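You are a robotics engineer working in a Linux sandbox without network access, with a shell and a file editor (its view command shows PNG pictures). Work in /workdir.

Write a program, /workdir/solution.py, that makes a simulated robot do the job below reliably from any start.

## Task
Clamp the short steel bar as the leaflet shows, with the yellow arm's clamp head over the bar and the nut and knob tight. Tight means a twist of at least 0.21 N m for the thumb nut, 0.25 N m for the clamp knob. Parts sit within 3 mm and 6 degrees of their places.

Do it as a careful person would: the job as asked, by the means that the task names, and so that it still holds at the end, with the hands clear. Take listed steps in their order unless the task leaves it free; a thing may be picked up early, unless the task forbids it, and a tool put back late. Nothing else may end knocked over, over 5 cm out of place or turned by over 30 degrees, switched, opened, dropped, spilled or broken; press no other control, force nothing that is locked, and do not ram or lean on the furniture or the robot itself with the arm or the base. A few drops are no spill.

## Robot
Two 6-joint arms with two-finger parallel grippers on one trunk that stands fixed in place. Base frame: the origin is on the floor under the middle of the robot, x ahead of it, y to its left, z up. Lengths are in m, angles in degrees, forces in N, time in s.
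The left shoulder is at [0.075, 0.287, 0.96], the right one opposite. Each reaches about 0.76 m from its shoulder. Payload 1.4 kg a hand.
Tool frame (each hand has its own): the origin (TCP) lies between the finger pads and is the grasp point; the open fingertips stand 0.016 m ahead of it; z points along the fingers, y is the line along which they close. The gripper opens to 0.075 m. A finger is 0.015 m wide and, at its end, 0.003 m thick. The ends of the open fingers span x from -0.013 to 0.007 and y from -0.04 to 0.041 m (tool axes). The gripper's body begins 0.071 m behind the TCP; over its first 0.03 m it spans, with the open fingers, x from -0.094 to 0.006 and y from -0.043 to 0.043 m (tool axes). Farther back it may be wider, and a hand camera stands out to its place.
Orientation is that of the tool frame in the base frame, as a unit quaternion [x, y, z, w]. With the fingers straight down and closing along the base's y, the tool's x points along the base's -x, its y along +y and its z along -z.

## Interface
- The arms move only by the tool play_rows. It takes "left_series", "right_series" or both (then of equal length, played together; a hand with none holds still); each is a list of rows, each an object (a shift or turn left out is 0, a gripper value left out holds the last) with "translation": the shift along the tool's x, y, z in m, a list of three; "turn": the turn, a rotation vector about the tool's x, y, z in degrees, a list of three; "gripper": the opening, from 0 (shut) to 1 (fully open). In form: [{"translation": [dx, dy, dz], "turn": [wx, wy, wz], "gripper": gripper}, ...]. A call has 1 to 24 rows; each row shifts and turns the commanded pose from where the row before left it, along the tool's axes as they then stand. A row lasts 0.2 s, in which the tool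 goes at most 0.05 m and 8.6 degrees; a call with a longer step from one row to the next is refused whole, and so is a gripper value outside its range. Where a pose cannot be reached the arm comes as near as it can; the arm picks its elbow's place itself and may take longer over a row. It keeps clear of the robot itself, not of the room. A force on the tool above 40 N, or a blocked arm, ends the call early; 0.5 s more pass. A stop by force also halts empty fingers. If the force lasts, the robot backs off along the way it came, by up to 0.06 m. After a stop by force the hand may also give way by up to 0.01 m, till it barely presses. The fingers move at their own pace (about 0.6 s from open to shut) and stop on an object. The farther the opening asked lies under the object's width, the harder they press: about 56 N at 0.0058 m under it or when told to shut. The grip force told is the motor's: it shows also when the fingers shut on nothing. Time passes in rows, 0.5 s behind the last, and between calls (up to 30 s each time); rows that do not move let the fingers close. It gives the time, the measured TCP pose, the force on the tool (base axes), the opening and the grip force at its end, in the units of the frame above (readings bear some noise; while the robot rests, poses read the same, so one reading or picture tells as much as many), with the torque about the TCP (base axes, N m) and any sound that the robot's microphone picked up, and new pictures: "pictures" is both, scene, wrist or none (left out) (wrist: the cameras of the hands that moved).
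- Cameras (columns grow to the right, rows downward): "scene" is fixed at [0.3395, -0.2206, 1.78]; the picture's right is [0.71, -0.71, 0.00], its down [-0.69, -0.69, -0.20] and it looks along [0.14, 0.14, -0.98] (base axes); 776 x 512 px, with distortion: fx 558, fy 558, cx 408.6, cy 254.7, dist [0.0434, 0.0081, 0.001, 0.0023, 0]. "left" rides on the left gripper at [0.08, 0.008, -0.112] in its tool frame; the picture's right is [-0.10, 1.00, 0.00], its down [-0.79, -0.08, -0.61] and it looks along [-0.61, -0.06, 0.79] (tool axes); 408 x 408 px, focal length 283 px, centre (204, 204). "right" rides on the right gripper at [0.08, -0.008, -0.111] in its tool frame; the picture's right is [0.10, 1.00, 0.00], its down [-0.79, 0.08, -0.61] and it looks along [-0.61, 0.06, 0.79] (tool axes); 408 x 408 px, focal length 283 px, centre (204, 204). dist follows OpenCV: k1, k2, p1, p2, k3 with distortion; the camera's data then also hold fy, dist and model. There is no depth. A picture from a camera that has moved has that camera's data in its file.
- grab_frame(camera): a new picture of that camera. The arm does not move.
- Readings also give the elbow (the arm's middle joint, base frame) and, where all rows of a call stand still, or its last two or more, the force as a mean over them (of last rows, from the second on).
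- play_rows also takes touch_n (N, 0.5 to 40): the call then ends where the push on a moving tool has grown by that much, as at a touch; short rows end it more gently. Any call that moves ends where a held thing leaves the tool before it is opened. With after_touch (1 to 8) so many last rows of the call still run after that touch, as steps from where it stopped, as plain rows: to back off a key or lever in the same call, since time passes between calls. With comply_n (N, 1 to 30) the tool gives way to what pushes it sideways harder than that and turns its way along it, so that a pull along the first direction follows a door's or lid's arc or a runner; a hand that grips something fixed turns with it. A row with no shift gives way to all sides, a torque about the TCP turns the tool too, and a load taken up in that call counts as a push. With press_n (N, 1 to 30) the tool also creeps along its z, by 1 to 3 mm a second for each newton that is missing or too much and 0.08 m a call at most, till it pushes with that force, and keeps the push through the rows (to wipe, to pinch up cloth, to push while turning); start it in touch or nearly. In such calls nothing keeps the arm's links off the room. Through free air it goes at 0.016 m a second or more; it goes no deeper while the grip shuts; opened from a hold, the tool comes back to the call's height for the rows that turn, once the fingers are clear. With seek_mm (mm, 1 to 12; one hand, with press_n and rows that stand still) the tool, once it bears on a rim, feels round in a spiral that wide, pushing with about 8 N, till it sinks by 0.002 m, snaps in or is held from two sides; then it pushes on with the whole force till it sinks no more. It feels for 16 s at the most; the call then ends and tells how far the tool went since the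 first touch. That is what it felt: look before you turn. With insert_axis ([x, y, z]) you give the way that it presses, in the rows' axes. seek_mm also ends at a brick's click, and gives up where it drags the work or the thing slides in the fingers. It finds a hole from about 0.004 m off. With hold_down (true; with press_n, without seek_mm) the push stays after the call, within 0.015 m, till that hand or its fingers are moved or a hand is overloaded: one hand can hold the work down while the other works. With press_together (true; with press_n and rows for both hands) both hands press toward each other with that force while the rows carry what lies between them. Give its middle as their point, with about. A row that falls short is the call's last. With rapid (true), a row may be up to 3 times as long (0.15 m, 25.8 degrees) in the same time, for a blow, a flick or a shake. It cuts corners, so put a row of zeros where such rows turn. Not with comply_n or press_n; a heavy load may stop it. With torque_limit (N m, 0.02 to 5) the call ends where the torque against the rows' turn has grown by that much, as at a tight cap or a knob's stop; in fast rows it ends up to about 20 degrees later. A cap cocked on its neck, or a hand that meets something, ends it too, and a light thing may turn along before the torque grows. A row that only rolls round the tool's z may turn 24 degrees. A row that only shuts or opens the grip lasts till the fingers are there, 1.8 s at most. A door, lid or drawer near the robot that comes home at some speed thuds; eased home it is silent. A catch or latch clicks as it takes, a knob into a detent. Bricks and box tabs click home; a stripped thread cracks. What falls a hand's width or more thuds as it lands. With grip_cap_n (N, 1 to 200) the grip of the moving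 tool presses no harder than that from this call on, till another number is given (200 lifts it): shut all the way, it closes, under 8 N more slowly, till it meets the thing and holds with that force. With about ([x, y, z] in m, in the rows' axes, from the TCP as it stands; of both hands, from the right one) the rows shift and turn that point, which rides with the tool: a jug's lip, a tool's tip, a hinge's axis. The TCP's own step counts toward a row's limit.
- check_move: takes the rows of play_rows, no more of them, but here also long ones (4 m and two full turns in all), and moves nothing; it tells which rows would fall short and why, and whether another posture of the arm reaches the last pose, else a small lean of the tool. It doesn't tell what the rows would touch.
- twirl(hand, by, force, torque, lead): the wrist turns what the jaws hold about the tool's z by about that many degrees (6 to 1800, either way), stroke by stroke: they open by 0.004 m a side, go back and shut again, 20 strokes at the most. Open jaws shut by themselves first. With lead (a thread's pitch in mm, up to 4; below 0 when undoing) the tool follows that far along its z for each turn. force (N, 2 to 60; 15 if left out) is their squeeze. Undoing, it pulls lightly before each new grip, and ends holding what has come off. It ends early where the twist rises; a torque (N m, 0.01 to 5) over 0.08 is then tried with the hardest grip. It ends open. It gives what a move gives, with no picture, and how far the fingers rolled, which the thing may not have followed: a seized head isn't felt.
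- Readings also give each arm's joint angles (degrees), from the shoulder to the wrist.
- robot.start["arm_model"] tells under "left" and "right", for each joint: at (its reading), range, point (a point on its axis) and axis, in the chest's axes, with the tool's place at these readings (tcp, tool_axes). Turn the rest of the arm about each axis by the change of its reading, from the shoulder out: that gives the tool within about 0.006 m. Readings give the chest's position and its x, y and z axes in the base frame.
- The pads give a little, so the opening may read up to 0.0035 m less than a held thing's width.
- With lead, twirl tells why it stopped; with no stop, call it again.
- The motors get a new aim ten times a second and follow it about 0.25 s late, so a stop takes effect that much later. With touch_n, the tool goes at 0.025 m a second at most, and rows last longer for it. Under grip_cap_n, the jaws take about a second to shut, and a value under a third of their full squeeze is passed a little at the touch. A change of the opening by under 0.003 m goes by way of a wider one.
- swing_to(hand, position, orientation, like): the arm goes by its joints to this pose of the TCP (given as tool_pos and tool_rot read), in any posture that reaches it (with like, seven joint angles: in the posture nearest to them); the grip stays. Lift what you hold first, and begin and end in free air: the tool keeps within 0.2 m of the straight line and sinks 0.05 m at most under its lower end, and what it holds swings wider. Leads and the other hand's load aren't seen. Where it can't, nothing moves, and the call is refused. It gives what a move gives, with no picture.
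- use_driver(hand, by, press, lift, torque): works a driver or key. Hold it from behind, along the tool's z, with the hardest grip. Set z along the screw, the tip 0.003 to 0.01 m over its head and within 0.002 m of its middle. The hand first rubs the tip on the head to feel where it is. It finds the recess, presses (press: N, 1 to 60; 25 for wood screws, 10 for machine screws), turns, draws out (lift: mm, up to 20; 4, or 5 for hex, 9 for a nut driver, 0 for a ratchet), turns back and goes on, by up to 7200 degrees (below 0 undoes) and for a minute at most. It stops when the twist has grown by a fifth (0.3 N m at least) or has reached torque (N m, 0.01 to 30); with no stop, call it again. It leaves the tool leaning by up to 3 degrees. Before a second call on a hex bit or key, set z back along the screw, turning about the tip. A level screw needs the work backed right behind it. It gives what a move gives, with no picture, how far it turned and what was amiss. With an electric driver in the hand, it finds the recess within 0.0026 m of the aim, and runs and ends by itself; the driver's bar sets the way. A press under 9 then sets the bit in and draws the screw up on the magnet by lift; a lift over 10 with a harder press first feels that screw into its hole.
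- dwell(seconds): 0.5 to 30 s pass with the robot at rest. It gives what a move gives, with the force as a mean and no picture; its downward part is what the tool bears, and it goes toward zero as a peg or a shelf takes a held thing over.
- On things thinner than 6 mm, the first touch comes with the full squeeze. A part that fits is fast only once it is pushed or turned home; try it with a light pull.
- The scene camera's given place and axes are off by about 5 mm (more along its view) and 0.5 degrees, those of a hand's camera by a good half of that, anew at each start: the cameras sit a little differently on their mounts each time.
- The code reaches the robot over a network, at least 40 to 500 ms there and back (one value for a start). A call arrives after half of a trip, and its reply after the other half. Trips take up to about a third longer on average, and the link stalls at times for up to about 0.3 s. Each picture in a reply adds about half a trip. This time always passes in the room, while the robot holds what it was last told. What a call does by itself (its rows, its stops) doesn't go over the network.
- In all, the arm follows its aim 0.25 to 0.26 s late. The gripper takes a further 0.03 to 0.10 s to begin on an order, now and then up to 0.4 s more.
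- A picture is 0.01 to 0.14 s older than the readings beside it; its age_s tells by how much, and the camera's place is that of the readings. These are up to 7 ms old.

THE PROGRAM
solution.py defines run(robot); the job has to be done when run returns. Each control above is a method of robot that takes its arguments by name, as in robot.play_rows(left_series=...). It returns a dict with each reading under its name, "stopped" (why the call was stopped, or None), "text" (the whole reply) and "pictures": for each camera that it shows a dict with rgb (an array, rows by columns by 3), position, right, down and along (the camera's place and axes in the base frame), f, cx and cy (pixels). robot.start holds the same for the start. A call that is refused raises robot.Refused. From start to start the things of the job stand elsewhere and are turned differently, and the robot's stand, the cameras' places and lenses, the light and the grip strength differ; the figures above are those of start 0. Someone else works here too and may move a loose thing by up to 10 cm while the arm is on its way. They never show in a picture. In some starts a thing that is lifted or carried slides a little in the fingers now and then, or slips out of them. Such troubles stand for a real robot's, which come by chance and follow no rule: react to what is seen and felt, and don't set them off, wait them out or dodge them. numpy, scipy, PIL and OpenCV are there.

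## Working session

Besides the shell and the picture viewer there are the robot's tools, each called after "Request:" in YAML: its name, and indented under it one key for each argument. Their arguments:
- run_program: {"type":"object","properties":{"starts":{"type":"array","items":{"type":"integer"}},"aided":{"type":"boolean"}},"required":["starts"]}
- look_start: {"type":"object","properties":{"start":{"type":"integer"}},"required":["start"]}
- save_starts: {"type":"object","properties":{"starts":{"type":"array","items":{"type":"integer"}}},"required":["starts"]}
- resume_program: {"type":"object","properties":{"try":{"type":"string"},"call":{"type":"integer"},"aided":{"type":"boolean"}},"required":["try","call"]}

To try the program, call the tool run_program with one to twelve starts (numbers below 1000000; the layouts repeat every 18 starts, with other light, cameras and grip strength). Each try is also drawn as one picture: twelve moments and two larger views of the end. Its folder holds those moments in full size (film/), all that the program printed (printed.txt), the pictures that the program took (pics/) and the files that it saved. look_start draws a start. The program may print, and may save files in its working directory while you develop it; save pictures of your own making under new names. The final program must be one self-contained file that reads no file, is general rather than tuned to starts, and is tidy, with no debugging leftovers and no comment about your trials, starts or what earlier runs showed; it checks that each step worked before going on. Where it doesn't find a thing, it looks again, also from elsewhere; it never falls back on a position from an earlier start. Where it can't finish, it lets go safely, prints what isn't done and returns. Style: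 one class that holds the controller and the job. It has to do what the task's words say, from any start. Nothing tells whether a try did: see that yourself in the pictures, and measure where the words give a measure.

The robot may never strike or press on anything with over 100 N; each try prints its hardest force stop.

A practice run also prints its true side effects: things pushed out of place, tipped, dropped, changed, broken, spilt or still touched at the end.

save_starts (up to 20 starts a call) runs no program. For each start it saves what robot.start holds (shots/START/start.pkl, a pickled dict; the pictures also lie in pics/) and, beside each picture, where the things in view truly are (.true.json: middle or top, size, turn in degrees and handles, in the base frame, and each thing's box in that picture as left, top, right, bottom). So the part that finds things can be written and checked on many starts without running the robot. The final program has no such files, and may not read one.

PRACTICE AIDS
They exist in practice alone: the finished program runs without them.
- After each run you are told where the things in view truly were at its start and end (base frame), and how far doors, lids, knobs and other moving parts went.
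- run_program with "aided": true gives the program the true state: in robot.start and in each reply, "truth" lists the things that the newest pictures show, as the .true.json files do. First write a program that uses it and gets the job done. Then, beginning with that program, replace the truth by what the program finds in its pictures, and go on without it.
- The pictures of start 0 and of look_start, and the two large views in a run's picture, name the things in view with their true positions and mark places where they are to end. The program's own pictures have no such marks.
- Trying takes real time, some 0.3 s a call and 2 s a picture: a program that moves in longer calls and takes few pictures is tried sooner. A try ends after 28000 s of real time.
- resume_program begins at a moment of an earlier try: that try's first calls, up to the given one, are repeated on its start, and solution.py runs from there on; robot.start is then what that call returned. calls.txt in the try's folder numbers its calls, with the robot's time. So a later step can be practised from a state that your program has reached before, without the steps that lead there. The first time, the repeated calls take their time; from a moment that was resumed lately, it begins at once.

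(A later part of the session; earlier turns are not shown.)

```bash
cd /workdir; cat src/a_geom.py src/b_shapes.py
```

```text
"""Builds the bar clamp as its leaflet shows.

Lengths are in mm and angles in degrees.  A pose is a 4 x 4 matrix; a twist is a small turn followed
by a small shift, six numbers in the axes of the pose that it changes.
"""
from types import SimpleNamespace as Record

import cv2
import numpy as np
from numpy.linalg import inv, norm
from scipy.ndimage import gaussian_filter1d
from scipy.optimize import least_squares
from scipy.spatial import ConvexHull
from scipy.spatial.transform import Rotation

X, Y, Z = np.eye(3)


# ---------------------------------------------------------------- poses

def pose(turn=(0, 0, 0), at=(0, 0, 0)):
    """A pose from a rotation (matrix or vector) and a place."""
    T = np.eye(4)
    T[:3, :3] = turn if np.ndim(turn) == 2 else cv2.Rodrigues(np.radians(np.array(turn, float)))[0]
    T[:3, 3] = at
    return T


def shift(x=0.0, y=0.0, z=0.0):
    return pose(at=(x, y, z))


def twisted(T, twist):
    return T @ pose(twist[:3], twist[3:])


def twist_between(A, B):
    D = inv(A) @ B
    return np.r_[Rotation.from_matrix(D[:3, :3]).as_rotvec(degrees=True), D[:3, 3]]


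def carry(T, points):
    """Points given in the frame T, or in each of a stack of frames."""
    turned_points = np.asarray(points, float) @ np.swapaxes(T[..., :3, :3], -1, -2)
    return turned_points + (T[:3, 3] if T.ndim == 2 else T[..., None, :3, 3])


def adjoint(T):
    """Takes twists in the axes of T to the axes that T is given in."""
    R = T[:3, :3]
    return np.block([[R, np.zeros((3, 3))], [np.radians(np.cross(T[:3, 3], R.T).T), R]])


def spread(turn, move, about=np.eye(4)):
    """The covariance of a twist that scatters so much in the axes of the pose `about`."""
    A = adjoint(about)
    return A @ np.diag(np.r_[np.ones(3) * turn, np.ones(3) * move] ** 2) @ A.T


def heading(vector):
    return np.degrees(np.arctan2(vector[1], vector[0]))


def wrapped(angle, period=360):
    return (angle + period / 2) % period - period / 2


def lattice(*axes):
    return np.stack(np.meshgrid(*axes, indexing="ij"), -1).reshape(-1, len(axes)).astype(float)


# ---------------------------------------------------------------- convex solids

def solid(corners, colour, step=3.0):
    """The hull of some corners, with its faces and with points along its edges."""
    corners = np.asarray(corners, float)
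    hull = ConvexHull(corners)
    _, first, face = np.unique(hull.equations.round(4) + 0.0, axis=0, return_index=True, return_inverse=True)
    face = face.ravel()
    points, tangents, sides = [], [], []
    for i, (triangle, neighbours) in enumerate(zip(hull.simplices, hull.neighbors)):
        for k, j in enumerate(neighbours):
            if face[i] < face[j]:
                a, b = corners[np.delete(triangle, k)]
                n = max(1, round(norm(b - a) / step))
                points += [a + (b - a) * (m + 0.5) / n for m in range(n)]
                tangents += [(b - a) / norm(b - a)] * n
                sides += [(face[i], face[j])] * n
    planes, sides = hull.equations[first], np.array(sides)
    middle = (corners.min(0) + corners.max(0)) / 2
    return Record(corners=corners, colour=colour, planes=planes, middle=middle, half=corners.max(0) - middle,
                  radius=norm(corners - middle, axis=1).max(), points=np.array(points),
                  tangents=np.array(tangents), sides=sides,
                  sharp=(planes[sides[:, 0], :3] * planes[sides[:, 1], :3]).sum(1) < 0.85)


def box(xs, ys, zs, colour, step=3.0):
    return solid(lattice(xs, ys, zs), colour, step)


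def turned(profile, colour, at=(0, 0), lying=False, facets=24):
    """A round solid from (radius, height) pairs, upright or lying along y."""
    angle = np.arange(facets) * 2 * np.pi / facets
    corners = np.vstack([np.c_[at[0] + 1.005 * r * np.cos(angle), at[1] + 1.005 * r * np.sin(angle),
                               np.full(facets, h)] for r, h in profile])
    return solid(corners[:, [0, 2, 1]] if lying else corners, colour, 2.5)


def disc(radius, height, colour, at=(0, 0)):
    """A flat round mark, as the mouth of a hole."""
    return turned([(radius, height - 0.3), (radius, height + 0.05)], colour, at, facets=16)


def cast(bodies, rays):
    """Follows rays from the camera into (solids, pose) pairs: depth, colour and normal of the first hit."""
    depth = np.full(len(rays), np.inf)
    colours = np.full(len(rays), "", object)
    normals = np.zeros((len(rays), 3))
    length = norm(rays, axis=1)
    for solids, T in bodies:
        eye, local = inv(T)[:3, 3], rays @ T[:3, :3]
        for s in solids:
            to = s.middle - eye
            near = np.flatnonzero(to @ to - (np.maximum(local @ to, 0) / length) ** 2 < s.radius ** 2)
            if len(near):
                slope = local[near] @ s.planes[:, :3].T + 1e-12
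                reach = -(s.planes[:, :3] @ eye + s.planes[:, 3]) / slope
                entries = np.where(slope < 0, reach, -np.inf)
                entry = entries.max(1)
                hit = (entry < np.where(slope > 0, reach, np.inf).min(1)) & (entry > 1) & (entry < depth[near])
                depth[near[hit]], colours[near[hit]] = entry[hit], s.colour
                normals[near[hit]] = s.planes[entries[hit].argmax(1), :3] @ T[:3, :3].T
    return depth, colours, normals


def room(points, bodies):
    """How far points lie outside the boxes round the solids of (solids, pose) pairs."""
    flat, least = points.reshape(-1, 3), np.full(points.size // 3, 60.0)
    for solids, T in bodies:
        local = carry(inv(T), flat)
        low, high = local.min(0) - 60, local.max(0) + 60
        for s in solids:
            if (s.middle + s.half > low).all() and (s.middle - s.half < high).all():
                x, y, z = (np.abs(local - s.middle) - s.half).T
                outside = np.sqrt(np.maximum(x, 0) ** 2 + np.maximum(y, 0) ** 2 + np.maximum(z, 0) ** 2)
                least = np.minimum(least, outside + np.minimum(np.maximum(np.maximum(x, y), z), 0))
    return least.reshape(points.shape[:-1])
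# ---------------------------------------------------------------- what the things look like
# The fixture's frame lies on the table under the clamp head's working place: x along the bridge, y toward it.
# A part's frame lies in the middle of its underside.

COLOURS = {"": (70, 85, 64), "plate": (95, 88, 73), "red": (138, 38, 20), "yellow": (175, 150, 8),
           "white": (175, 160, 135), "dark": (42, 40, 36), "steel": (140, 135, 113), "wood": (122, 88, 50),
           "blue": (30, 60, 100), "orange": (185, 70, 20), "brass": (150, 110, 30), "cherry": (170, 43, 26),
           "hand": (45, 43, 40), "finger": (55, 52, 48), "hole": (0, 0, 0)}
PLATE_TOP, PARKED, PIN_HOLE, DOWEL, STUD = 12, -130.2, 115.2, -78, -110


def fixture_solids():
    solids = [box((-190, 90), (-135, 135), (0, PLATE_TOP), "plate", 4),
              box((-142.6, -57.7), (-115.3, -95.4), (11, 12.1), "dark"),
              turned([(3.5, 11), (3.5, 25), (2.5, 26)], "steel", (0, DOWEL), facets=16),
              turned([(3.85, 11), (3.85, 46), (2.85, 47)], "steel", (0, STUD), facets=16),
              box((-190, 90), (100.1, 130.3), (78.6, 104), "red", 4), disc(4.5, 104, "hole", (0, PIN_HOLE))]
    solids += [box(xs, (100.1, 130.3), (11, 79.6), "red", 4) for xs in ((-190, -160.3), (60.3, 90))]
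    for x, y in lattice((-172.5, 72.5), (-117.5, 70)):
        solids += [turned([(8.3, 11), (8.3, 13)], "white", (x, y), facets=16),
                   solid([(x + 6.7 * np.cos(a), y + 6.7 * np.sin(a), z)
                          for a in np.radians(np.arange(40, 400, 60)) for z in (12, 17.6)], "dark")]
    for side in (-1, 1):
        solids.append(box((24.3 * side, 27.9 * side), (99.9, 130.5), (79.6, 104.2), "white"))
        for y in (-38, 38):
            solids += [box((23.15 * side, 27.8 * side), (y - 17.7, y + 17.7), (11, 16.4), "plate"),
                       box((-27.8, 27.8), (y + 13.15 * side, y + 17.7 * side), (11, 16.4), "plate")]
    return solids


def carriage_solids(x=0):
    return [box((x - 23.9, x + 23.9), (91.5, 139), (71, 116.2), "yellow"), disc(4.5, 116.2, "hole", (x, PIN_HOLE)),
            box((x - 11.4, x + 11.4), (10, 100), (79.5, 101.4), "yellow"),
            turned([(19.8, 72.8), (19.8, 104.5)], "yellow", (x, 0), facets=32),
            turned([(11.85, 103.5), (11.85, 115.3), (10.35, 116.8)], "steel", (x, 0)), disc(8.4, 116.8, "hole", (x, 0))]


def finger_solids(opening, colour, pad=0):
    """Both fingers in the tool's frame, made thicker all round by `pad`."""
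    levels = [(16.3 + pad, -6, 5.3, 3), (-13.3, -27.7, 7.6, 6.6), (-49.9, -45, 11.6, 17.7), (-70, -60, 14, 24)]
    return [solid([(x, side * (opening / 2 + y), z) for z, back, front, thick in pair
                   for x in (back - pad, front + pad) for y in (-pad, thick + pad)], colour, 2 + 50 * pad)
            for side in (-1, 1) for pair in zip(levels, levels[1:])]


FIXTURE, CARRIAGE = fixture_solids(), carriage_solids()
BENCH = [box((-2000, 2000), (-2000, 2000), (-100, 0), "", 2000)]
TRUNK = [box((-300, 125), (-600, 600), (0, 925), "", 2000), box((-300, 70), (-100, 100), (0, 1600), "", 2000)]
HAND = [box((-100, 115), (-70, 70), (-260, 20), "", 2000)]
STAGING = [(-75, -65), (-135, -75), (-245, -120), (-330, -50), (145, -85), (145, 75)]
PALM = [box((-100, 14), (-75, 75), (-105, -63), "hand", 200)]
PAD = np.array([-1.5, 0, 8])


def hand_balls(opening):
    """Balls (x, y, z, radius) that take in a hand with its camera and wrist, in the tool's frame."""
    fingers = [(x, side * (opening / 2 + thick / 2), z, radius)
               for z, back, front, thick, radius in ((15, -4.5, 4, 3, 2), (8, -10, 4.5, 4, 3), (0, -15, 4, 5, 4),
                                                     (-12, -23, 4, 7, 6), (-25, -28, 4, 11, 9), (-40, -33, 3, 15, 13))
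               for x in np.linspace(back, front, 3) for side in (-1, 1)]
    palm = [(*p, 24) for p in lattice((-82, -44, -6), (-1, -0.4, 0.4, 1), (-68,)) * (1, max(36, opening / 2 + 12), 1)]
    stalk = [(x, 0, -116, 22) for x in (10, 45)] + [(88, 0, -120, 36)]
    wrist = [(-44, 0, z, 50) for z in (-110, -150, -190, -235)]
    return np.array(fingers + palm + stalk + wrist)


def grip(point, closing, lean, width):
    """A way to hold a part: the pads at a point, closing level along a heading, the fingers leaning from upright."""
    tool = pose(Z * (closing - 90), point) @ pose(Y * (180 - lean)) @ pose(at=-PAD)
    return Record(tool=tool, lean=lean, width=width, point=np.array(point, float))


def kind(colour, solids, turns, rests, styles):
    """A kind of part: the turns that leave it looking the same, the ways it can lie, and the ways to hold it."""
    corners = np.vstack([s.corners for s in solids])
    low, high = corners.min(0), corners.max(0)
    rests = [shift(z=-carry(pose(turn), corners)[:, 2].min()) @ pose(turn) for turn in [0 * Z] + rests]
    grips = [grip(point, closing, lean, width) for point, closing, width in styles for lean in range(-40, 70, 10)]
    return Record(colour=colour, solids=solids, turns=np.array(turns), rests=rests, grips=grips,
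                  middle=(low + high) / 2, size=high - low, corners=corners, round=len(turns) == 36)


def part_kinds():
    halves, rounds = [pose(), pose(Z * 180)], [pose(Z * a) for a in range(0, 360, 10)]
    rolls = [shift(z=12.5) @ pose(Y * a) @ shift(z=-12.5) @ half for a in range(0, 360, 15) for half in halves]
    vee = [solid([(side * x, y, z) for y in (-12.5, 12.5)
                  for x, z in ((0, 0), (22.5, 0), (22.5, 29.6), (17.3, 29.6), (0, 12.2))], "blue", 2) for side in (-1, 1)]
    stop = [box((-14, 14), (-32, 32), (0, 26), "orange", 2)] + [disc(4.9, 26, "hole", (0, y)) for y in (-16, 16)]
    nut = [turned([(14, 0), (14, 15)], "brass"), disc(4.4, 15, "hole")]
    bar = [turned([(12.5, -60), (12.5, 60)], "steel", (0, 12.5), lying=True)]
    pin = [turned([(10.8, 30), (10.8, 48), (8.8, 50)], "cherry"), turned([(3, 0), (4, 1.5), (4, 31)], "steel", facets=16)]
    ram = [turned([(6, 0), (7, 1), (7, 71), (6, 72)], "steel", facets=16)]
    knob = [turned([(20, 0), (20, 20)], "dark", facets=32), turned([(18.8, 19), (18.8, 27.3)], "dark", facets=32)]
    return {"vee block": kind("blue", vee, halves, [X * 90, Y * 90, X * 180],
                              [((0, 0, 18), 0, 45), ((14, 0, 13), 90, 25), ((-14, 0, 13), 90, 25)]),
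            "end stop": kind("orange", stop, halves, [Y * 90, X * 90], [((0, 0, 15), 0, 28)]),
            "thumb nut": kind("brass", nut, rounds, [X * 90], [((0, 0, 11.5), 0, 28)]),
            "steel bar": kind("steel", bar, rolls, [], [((0, 0, 12.5), 0, 25)]),
            "index pin": kind("cherry", pin, rounds, [X * 90, X * 180], [((0, 0, 43), 0, 22)]),
            "ram": kind("steel", ram, rounds, [X * 90], [((0, 0, 66), 0, 14)]),
            "clamp knob": kind("dark", knob, rounds, [X * 90], [((0, 0, 14), 0, 40)]),
            "holder": kind("wood", [box((-50, 50), (-16, 16), (0, 32), "wood")], halves, [], [])}
```

```bash
cd /workdir; cat src/c_fit.py src/d_arm.py dev.py
```

```text
# ---------------------------------------------------------------- fitting shapes to pictures

EDGE_NOISE = 1.0


def view_of(picture):
    """A picture with its lens distortion taken out, and the camera's pose as the robot tells it."""
    f, centre = picture["f"], np.array([picture["cx"], picture["cy"]]) - 0.5
    rgb = np.ascontiguousarray(picture["rgb"])
    if "dist" in picture:
        lens = np.array([[f, 0, centre[0]], [0, picture["fy"], centre[1]], [0, 0, 1]])
        plain = np.array([[f, 0, centre[0]], [0, f, centre[1]], [0, 0, 1]])
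        rgb = cv2.undistort(rgb, lens, np.array(picture["dist"], float), None, plain)
    axes = Rotation.from_matrix(np.c_[picture["right"], picture["down"], picture["along"]]).as_matrix()
    return Record(rgb=cv2.GaussianBlur(rgb.astype(np.float32), (0, 0), 0.6), f=f, centre=centre,
                  size=np.array(rgb.shape[1::-1]), told=pose(axes, 1000 * np.array(picture["position"])))


def project(view, points):
    return points[..., :2] / np.maximum(points[..., 2:], 1) * view.f + view.centre


def rays_through(view, pixels):
    return np.c_[(pixels - view.centre) / view.f, np.ones(len(pixels))]


def within(view, pixels, margin=0):
    return ((pixels >= margin) & (pixels <= view.size - 1 - margin)).all(-1)


def sample(image, pixels):
    pixels = pixels.astype(np.float32)
    return cv2.remap(image, pixels[..., 0], pixels[..., 1], cv2.INTER_LINEAR, borderMode=cv2.BORDER_REPLICATE)


def tone(rgb):
    """Log colour as brightness, red against green, and blue against both."""
    return np.log(rgb + 12) @ np.array([[0.5, 1.2, -0.5], [0.6, -1.2, -0.5], [0.2, 0.0, 1.0]], np.float32)


def flow(view, T, points):
    """Pixels of a body's points, and how they move with a twist of the body."""
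    c = carry(T, points)
    lens = np.zeros((len(c), 2, 3))
    lens[:, 0, 0] = lens[:, 1, 1] = view.f / c[:, 2]
    lens[:, :, 2] = -view.f * c[:, :2] / c[:, 2:] ** 2
    along = lens @ T[:3, :3]
    return project(view, c), np.concatenate([np.radians(np.cross(points[:, None], along)), along], 2)


def outline(view, solids, T, others, up):
    """The edge points of a body that a camera can see, with the step of colour to expect at each."""
    eye = inv(T)[:3, 3]
    keep = []
    for s in solids:
        facing = (s.planes[:, :3] @ eye + s.planes[:, 3] > 0)[s.sides]
        keep.append((facing[:, 0] != facing[:, 1]) | (s.sharp & facing[:, 0]))
    index = np.flatnonzero(np.concatenate(keep))
    points, tangents = (np.vstack([getattr(s, k) for s in solids])[index] for k in ("points", "tangents"))
    c = carry(T, points)
    pixels = project(view, c)
    along = project(view, carry(T, points + tangents)) - pixels
    ok = np.flatnonzero((c[:, 2] > 20) & within(view, pixels, 4) & (norm(along, axis=1) * c[:, 2] > 0.2 * view.f))
    index, points, c, pixels, along = index[ok], points[ok], c[ok], pixels[ok], along[ok]
    across = along[:, ::-1] * (1, -1) / norm(along, axis=1)[:, None]
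    probes = np.vstack([pixels + k * across for k in (0, -1, 1, -3, 3)])
    depth, colours, normals = cast([(solids, T)] + others, rays_through(view, probes))
    colours, light = colours.reshape(5, -1), (normals @ up).reshape(5, -1)
    light[colours == ""] = 1
    shades = np.array([COLOURS[k] for k in colours[1:3].ravel()]).reshape(2, -1, 3) * (0.55 + 0.45 * light[1:3, :, None])
    shades = tone(np.where((colours[1:3] == "hole")[..., None], 0.35 * shades[::-1], shades))
    step = shades[1] - shades[0]
    normals = normals.reshape(5, -1, 3)
    unsure = (norm(step, axis=1) < 0.2) | np.isin(colours[1:3], ("steel", "finger")).any(0)
    step[norm(step, axis=1) < 0.2] = X
    ok = ((depth[:len(c)] > c[:, 2] - 0.8) & ~(colours == "hand").any(0)
          & ((colours[1] != colours[2]) | ((normals[1] * normals[2]).sum(1) < 0.8)))
    return Record(index=index[ok], points=points[ok], across=across[ok], unsure=unsure[ok],
                  step=step[ok], colours=colours[1:3, ok],
                  weight=np.minimum(1, norm(along[ok], axis=1) * 0.75))


def likeness(steps, expected, unsure):
    """From 0 to 1: how well steps of colour that are seen agree with those expected."""
    size = norm(steps, axis=-1)
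    trust = np.where(norm(expected[..., 1:], axis=-1, keepdims=True) > 0.15, np.float32([0.25, 1, 1]), np.float32(1))
    steps, expected = steps * trust, expected * trust
    cosine = (steps * expected).sum(-1) / (norm(steps, axis=-1) * norm(expected, axis=-1) + 1e-6)
    cosine = np.where(unsure, np.maximum(np.abs(cosine) * 0.8, 0.6), np.maximum(cosine, 0))
    return cosine ** 3 * size ** 2 / (size ** 2 + 0.12 ** 2)


def edges_near(view, edge, pixels, reach):
    """Looks across each edge point for steps in the picture: their offsets and their likeness."""
    offsets = np.arange(-reach - 2, reach + 2.01, 0.5)
    line = pixels[:, None] + offsets[:, None] * edge.across[:, None]
    beside = edge.across[:, None, ::-1] * (1, -1)
    profile = sum(sample(view.rgb, line + k * beside) for k in (-1.2, 0, 1.2)) / 3
    slope = norm(profile[:, 4:] - profile[:, :-4], axis=2)
    before, peak, after = slope[:, :-2], slope[:, 1:-1], slope[:, 2:]
    tones = tone(profile)
    score = likeness(tones[:, 6:] - tones[:, :-6], edge.step[:, None], edge.unsure[:, None])
    score *= (peak > before) & (peak >= after)
    found = offsets[3:-3] + 0.25 * np.clip((after - before) / (2 * peak - before - after + 1e-9), -1, 1)
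    best = np.argsort(-score, 1)[:, :max(2, int(reach // 2))]
    return np.take_along_axis(found, best, 1), np.take_along_axis(score, best, 1)


def refine(view, edge, T, prior, firmness, widths):
    """Draws a body's edges onto those in the picture, looking less and less widely."""
    for width in widths:
        pixels, motion = flow(view, T, edge.points)
        J = np.einsum("ni,nij->nj", edge.across, motion)
        found, score = edges_near(view, edge, pixels, np.ceil(2.5 * width))
        off, twist = twist_between(prior, T), np.zeros(6)
        for _ in range(4):
            miss = found - (J @ twist)[:, None]
            belief = score * np.exp(-0.5 * (miss / width) ** 2)
            total = belief.sum(1)
            aim = (belief * found).sum(1) / (total + 1e-9)
            weight = edge.weight * total / (total + 0.25)
            info = (J.T * weight) @ J / (EDGE_NOISE * max(1, width)) ** 2
            pull = (J.T * weight) @ aim / (EDGE_NOISE * max(1, width)) ** 2
            twist = np.linalg.solve(info + firmness, pull - firmness @ off)
        T = twisted(T, twist)
    off = off + twist
    matched = edge.weight @ belief.max(1)
    return Record(pose=T, info=info, matched=matched, share=matched / edge.weight.sum(), edge=edge,
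                  merit=matched - off @ firmness @ off, aim=aim - J @ twist, weight=weight)


def likely_poses(view, edge, T, covariance, count):
    """Tries many poses round T against a blurred chart of the picture's edges and gives the best few."""
    pick = np.unique(np.linspace(0, len(edge.points) - 1, 300).astype(int))
    pixels, motion = flow(view, T, edge.points[pick])
    tones = cv2.resize(tone(view.rgb), None, fx=0.5, fy=0.5, interpolation=cv2.INTER_AREA)
    low = np.maximum((pixels.min(0) / 2 - 40).astype(int), 0)
    high = (pixels.max(0) / 2 + 40).astype(int)
    slopes = [cv2.Sobel(tones[low[1]:high[1], low[0]:high[0]], -1, *d, ksize=1) for d in ((1, 0), (0, 1))]
    sector = np.round(np.arctan2(edge.across[pick, 1], edge.across[pick, 0]) / (np.pi / 6))
    trend = np.sign(edge.step[pick]) * (np.abs(edge.step[pick]) > (0.35, 0.18, 0.3))
    _, first, kind = np.unique(np.c_[sector % 12, trend, edge.unsure[pick]], axis=0, return_index=True,
                               return_inverse=True)
    charts = []
    for k in pick[first]:
        cos, sin = edge.across[k].tolist()
        steps, side = cos * slopes[0] + sin * slopes[1], cos * slopes[1] - sin * slopes[0]
        power = (steps ** 2).sum(2)
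        chart = likeness(steps, edge.step[k].astype(np.float32), edge.unsure[k]) \
            * (power / (power + (side ** 2).sum(2) + 1e-6)) ** 3
        chart = cv2.GaussianBlur(cv2.dilate(chart.astype(np.float32), np.ones((3, 3))), (0, 0), 1.0)
        charts.append(np.pad(chart - cv2.blur(chart, (15, 15)) * 0.7, 1))
    charts, firmness = np.array(charts), inv(covariance)

    def merit(twists):
        at = ((pixels + np.einsum("nij,kj->kni", motion, twists, optimize=True)) / 2 - low + 1.25).astype(int)
        at = np.clip(at, 0, np.array(charts.shape[:0:-1]) - 1)
        return charts[kind.ravel(), at[..., 1], at[..., 0]] @ edge.weight[pick] \
            - 0.3 * ((twists @ firmness) * twists).sum(1)

    draw, root = np.random.default_rng(0), np.linalg.cholesky(covariance)
    twists = 1.3 * draw.standard_normal((4000, 6)) @ root.T
    grain = np.linalg.cholesky(inv(firmness + np.einsum("nij,nik->jk", motion, motion) / len(pick) / 3 ** 2))
    twists = twists[np.argsort(-merit(twists))[:40]]
    for scale in (1, 0.8, 0.6, 0.4):
        tries = twists[:, None] + scale * draw.standard_normal((40, 30, 6)) @ grain.T
        tries[:, 0] = twists
        twists = tries[np.arange(40), merit(tries.reshape(-1, 6)).reshape(40, 30).argmax(1)]
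    chosen = []
    for twist in twists[np.argsort(-merit(twists))]:
        if len(chosen) < count and all(norm(motion @ (twist - other), axis=1).mean() > 3 for other in chosen):
            chosen.append(twist)
    return [twisted(T, twist) for twist in chosen]


def fit(view, solids, prior, covariance, others, up, search=0):
    """The pose of a body in the camera's axes, near a prior one; None if too little of it is in view."""
    edge, firmness = outline(view, solids, prior, others, up), inv(covariance)
    if len(edge.points) < 8:
        return None
    starts = [prior] + (likely_poses(view, edge, prior, covariance, search) if search else [])
    best = max((refine(view, edge, T, prior, firmness, (4, 2.5, 1.5, 1)) for T in starts), key=lambda r: r.merit)
    edge = outline(view, solids, best.pose, others, up)
    if len(edge.points) < 8:
        return None
    return refine(view, edge, best.pose, prior, firmness, (2, 1.2, 0.8))


# ---------------------------------------------------------------- telling things by colour

HUES = {"table": (-0.27, -0.03), "grey": (0.02, -0.02), "blue": (-0.5, 0.6), "red": (1.3, -0.85),
        "yellow": (0.14, -2.0), "brass": (0.18, -1.05), "orange": (0.9, -1.15), "wood": (0.33, -0.5)}


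def colour_masks(view):
    """Which pixels show which colour; the grey of the gripper at the picture's lower edge sets the balance."""
    tones = tone(view.rgb)
    hue = tones[..., 1:] - np.median(tones[-40:, 130:-130, 1:], axis=(0, 1))
    nearest = norm(hue[:, :, None] - np.float32(list(HUES.values())), axis=-1).argmin(-1)
    masks = {name: nearest == i for i, name in enumerate(HUES)}
    ground = np.median(tones[..., 0][masks["table"]]) if masks["table"].sum() > 500 else np.median(tones[..., 0])
    masks["dark"] = masks["grey"] & (tones[..., 0] < ground - 0.4)
    masks["bright"] = masks["grey"] & (tones[..., 0] > ground + 0.6)
    masks["steel"] = masks["grey"]
    masks["cherry"] = masks["red"] | masks["orange"]
    return masks


def silhouette(view, bodies, grow=0):
    """The pixels that (solids, pose) pairs cover."""
    mask = np.zeros(view.size[::-1], np.uint8)
    for solids, T in bodies:
        for s in solids:
            corners = carry(T, s.points if len(s.points) > 24 else s.corners)
            if (corners[:, 2] > 10).sum() > 2:
                pixels = np.clip(project(view, corners[corners[:, 2] > 10]), -5000, 5000)
                cv2.fillConvexPoly(mask, cv2.convexHull(pixels.round().astype(np.int32)), 1)
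    return cv2.dilate(mask, np.ones((2 * grow + 1,) * 2, np.uint8)) > 0


def on_level(view, camera, pixels, height):
    """Where the rays through pixels meet a level plane; far away for those that rise."""
    rays = rays_through(view, pixels) @ camera[:3, :3].T
    return camera[:3, 3] + rays * ((height - camera[2, 3]) / np.minimum(rays[:, 2:], -1e-3))


def guess_fixture(view, masks, camera):
    """The level pose that lays the red bridge, the yellow arm and the grey plate best on their colours, and how well."""
    rows, columns = np.nonzero(masks["red"])
    seeds = np.unique((on_level(view, camera, np.c_[columns, rows], 95)[:, :2] / 10).round(), axis=0) * 10
    seeds = seeds[norm(seeds - camera[:2, 3], axis=1) < 700]
    if not len(seeds):
        return 0, None
    seeds = seeds[::1 + len(seeds) // 200]
    marks = [("red", 2, lattice(np.r_[-175, -90:90:25], (PIN_HOLE,), (92,))),
             ("red", -1, lattice(range(-175, 90, 40), (PIN_HOLE - 60, PIN_HOLE + 50), (104,))),
             ("yellow", 3, lattice((PARKED,), range(0, 130, 20), (92,))),
             ("grey", 0.5, lattice(range(-170, 90, 60), (-120, -70, -20), (PLATE_TOP,))),
             ("table", 0.5, lattice((-215, 115), range(-120, 90, 50), (0,)))]
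    turns = np.array([pose(Z * yaw) @ shift(-x, -PIN_HOLE) for yaw in range(0, 360, 5) for x in (-70, 40)])
    poses = np.repeat(turns[None], len(seeds), 0)
    poses[..., :2, 3] += seeds[:, None]
    poses, score = poses.reshape(-1, 4, 4), 0
    for colour, weight, points in marks:
        chart = cv2.GaussianBlur(np.pad(masks[colour].astype(np.float32), 1), (0, 0), 2.5)
        pixels = np.clip(project(view, carry(inv(camera) @ poses, points)) + 1.5, 0, view.size + 1).astype(int)
        score = score + weight * (chart[pixels[..., 1], pixels[..., 0]] * within(view, pixels - 1)).sum(1)
    return score.max(), poses[score.argmax()]
# ---------------------------------------------------------------- an arm's geometry

AXES = np.array([Z, Y, Y, Y, X, Z])
LINKS = np.array([(20, 0, 0), (0, 0, 264), (0, 0, 252.25), (0, 0, 73.7), (0, 0, 0), (44, 0, 166.4)])
RANGES = np.array([(-140, 140), (-85, 115), (0, 158), (-72, 99), (-85, 85), (-115, 115)])


def frames(angles):
    """From the shoulder: the frame of each joint and, last, that of the tool."""
    chain = [np.eye(4)]
    for axis, angle, link in zip(AXES, angles, LINKS):
        chain.append(chain[-1] @ pose(axis * angle) @ pose(at=link))
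    return np.array(chain)


def angles_for(T):
    """The joint angles for tool poses given from the shoulder; a pose out of reach gives a straight elbow."""
    x, z = T[..., :3, 0], T[..., :3, 2]
    wrist = T[..., :3, 3] - T[..., :3, :3] @ LINKS[5]
    swing = np.arctan2(wrist[..., 1], wrist[..., 0])
    out = np.stack([np.cos(swing), np.sin(swing), 0 * swing], -1)
    pitch = np.arctan2((z * out).sum(-1), z[..., 2]) % (2 * np.pi)
    upper, fore, short = LINKS[1:4, 2]
    r = (wrist * out).sum(-1) - LINKS[0, 0] - short * np.sin(pitch)
    h = wrist[..., 2] - short * np.cos(pitch)
    elbow = np.arccos(np.clip((r * r + h * h - upper ** 2 - fore ** 2) / (2 * upper * fore), -1, 1))
    lift = np.arctan2(r, h) - np.arctan2(fore * np.sin(elbow), upper + fore * np.cos(elbow))
    unrolled = np.cos(pitch)[..., None] * out - np.sin(pitch)[..., None] * Z
    return np.degrees(np.stack([swing, lift, elbow, pitch - lift - elbow, np.arcsin(np.cross(z, out)[..., 2]),
                                np.arctan2((np.cross(unrolled, x) * z).sum(-1), (unrolled * x).sum(-1))], -1))


def jacobian(chain):
    """The twist of the tool for a degree of each joint."""
    tool = inv(chain[-1])
    return np.array([adjoint(tool @ joint)[:, :3] @ axis for joint, axis in zip(chain, AXES)]).T


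def rows_between(A, B):
    twist = twist_between(A, B)
    return {"turn": twist[:3].tolist(), "translation": (twist[3:] / 1000).tolist()}
import os; os.environ["OMP_NUM_THREADS"]="1"; os.environ["OPENBLAS_NUM_THREADS"]="1"
import pickle,json,time,sys
for f in('src/a_geom.py','model0.py','src/b_shapes.py','src/c_fit.py','src/d_arm.py','src/e_job.py'): exec(open('/workdir/'+f).read())
from mont import mont
np.set_printoptions(precision=2,suppress=True,linewidth=170)
MOUNT={'left':pose((-28.42,-31.36,91.75),(80,8,-111)),'right':pose((-30.55,-27.7,81.11),(80,-8,-111))}
def trueF(truth):
    arm=[t for t in truth if 'clamp arm' in t['name']][0]; a=np.array(arm['axis']); a/=norm(a); b=np.cross(Z,a)
    return pose(np.array([a,b,Z]).T,np.array(arm['centre'])*1e3+130*a-68*b-92*Z)
def draw(view,rs,k=2,txt=''):
    im=cv2.resize((255*(view.rgb[...,::-1]/255)**.75).astype(np.uint8),None,fx=k,fy=k,interpolation=cv2.INTER_CUBIC)
    for r in rs:
        if r is None: continue
        px=project(view,carry(r.pose,r.edge.points))
        for p,w in zip(px,r.weight/r.edge.weight):
            cv2.circle(im,tuple((((p+.5)*k-.5)*16).astype(int)),14,(255,255,0) if w>.4 else (255,0,255),-1,cv2.LINE_AA,4)
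    if im.shape[0]==im.shape[1]: im=im[::-1,::-1].copy()
    cv2.putText(im,txt,(5,im.shape[0]-8),0,.6,(255,255,255),2)
    return im
```

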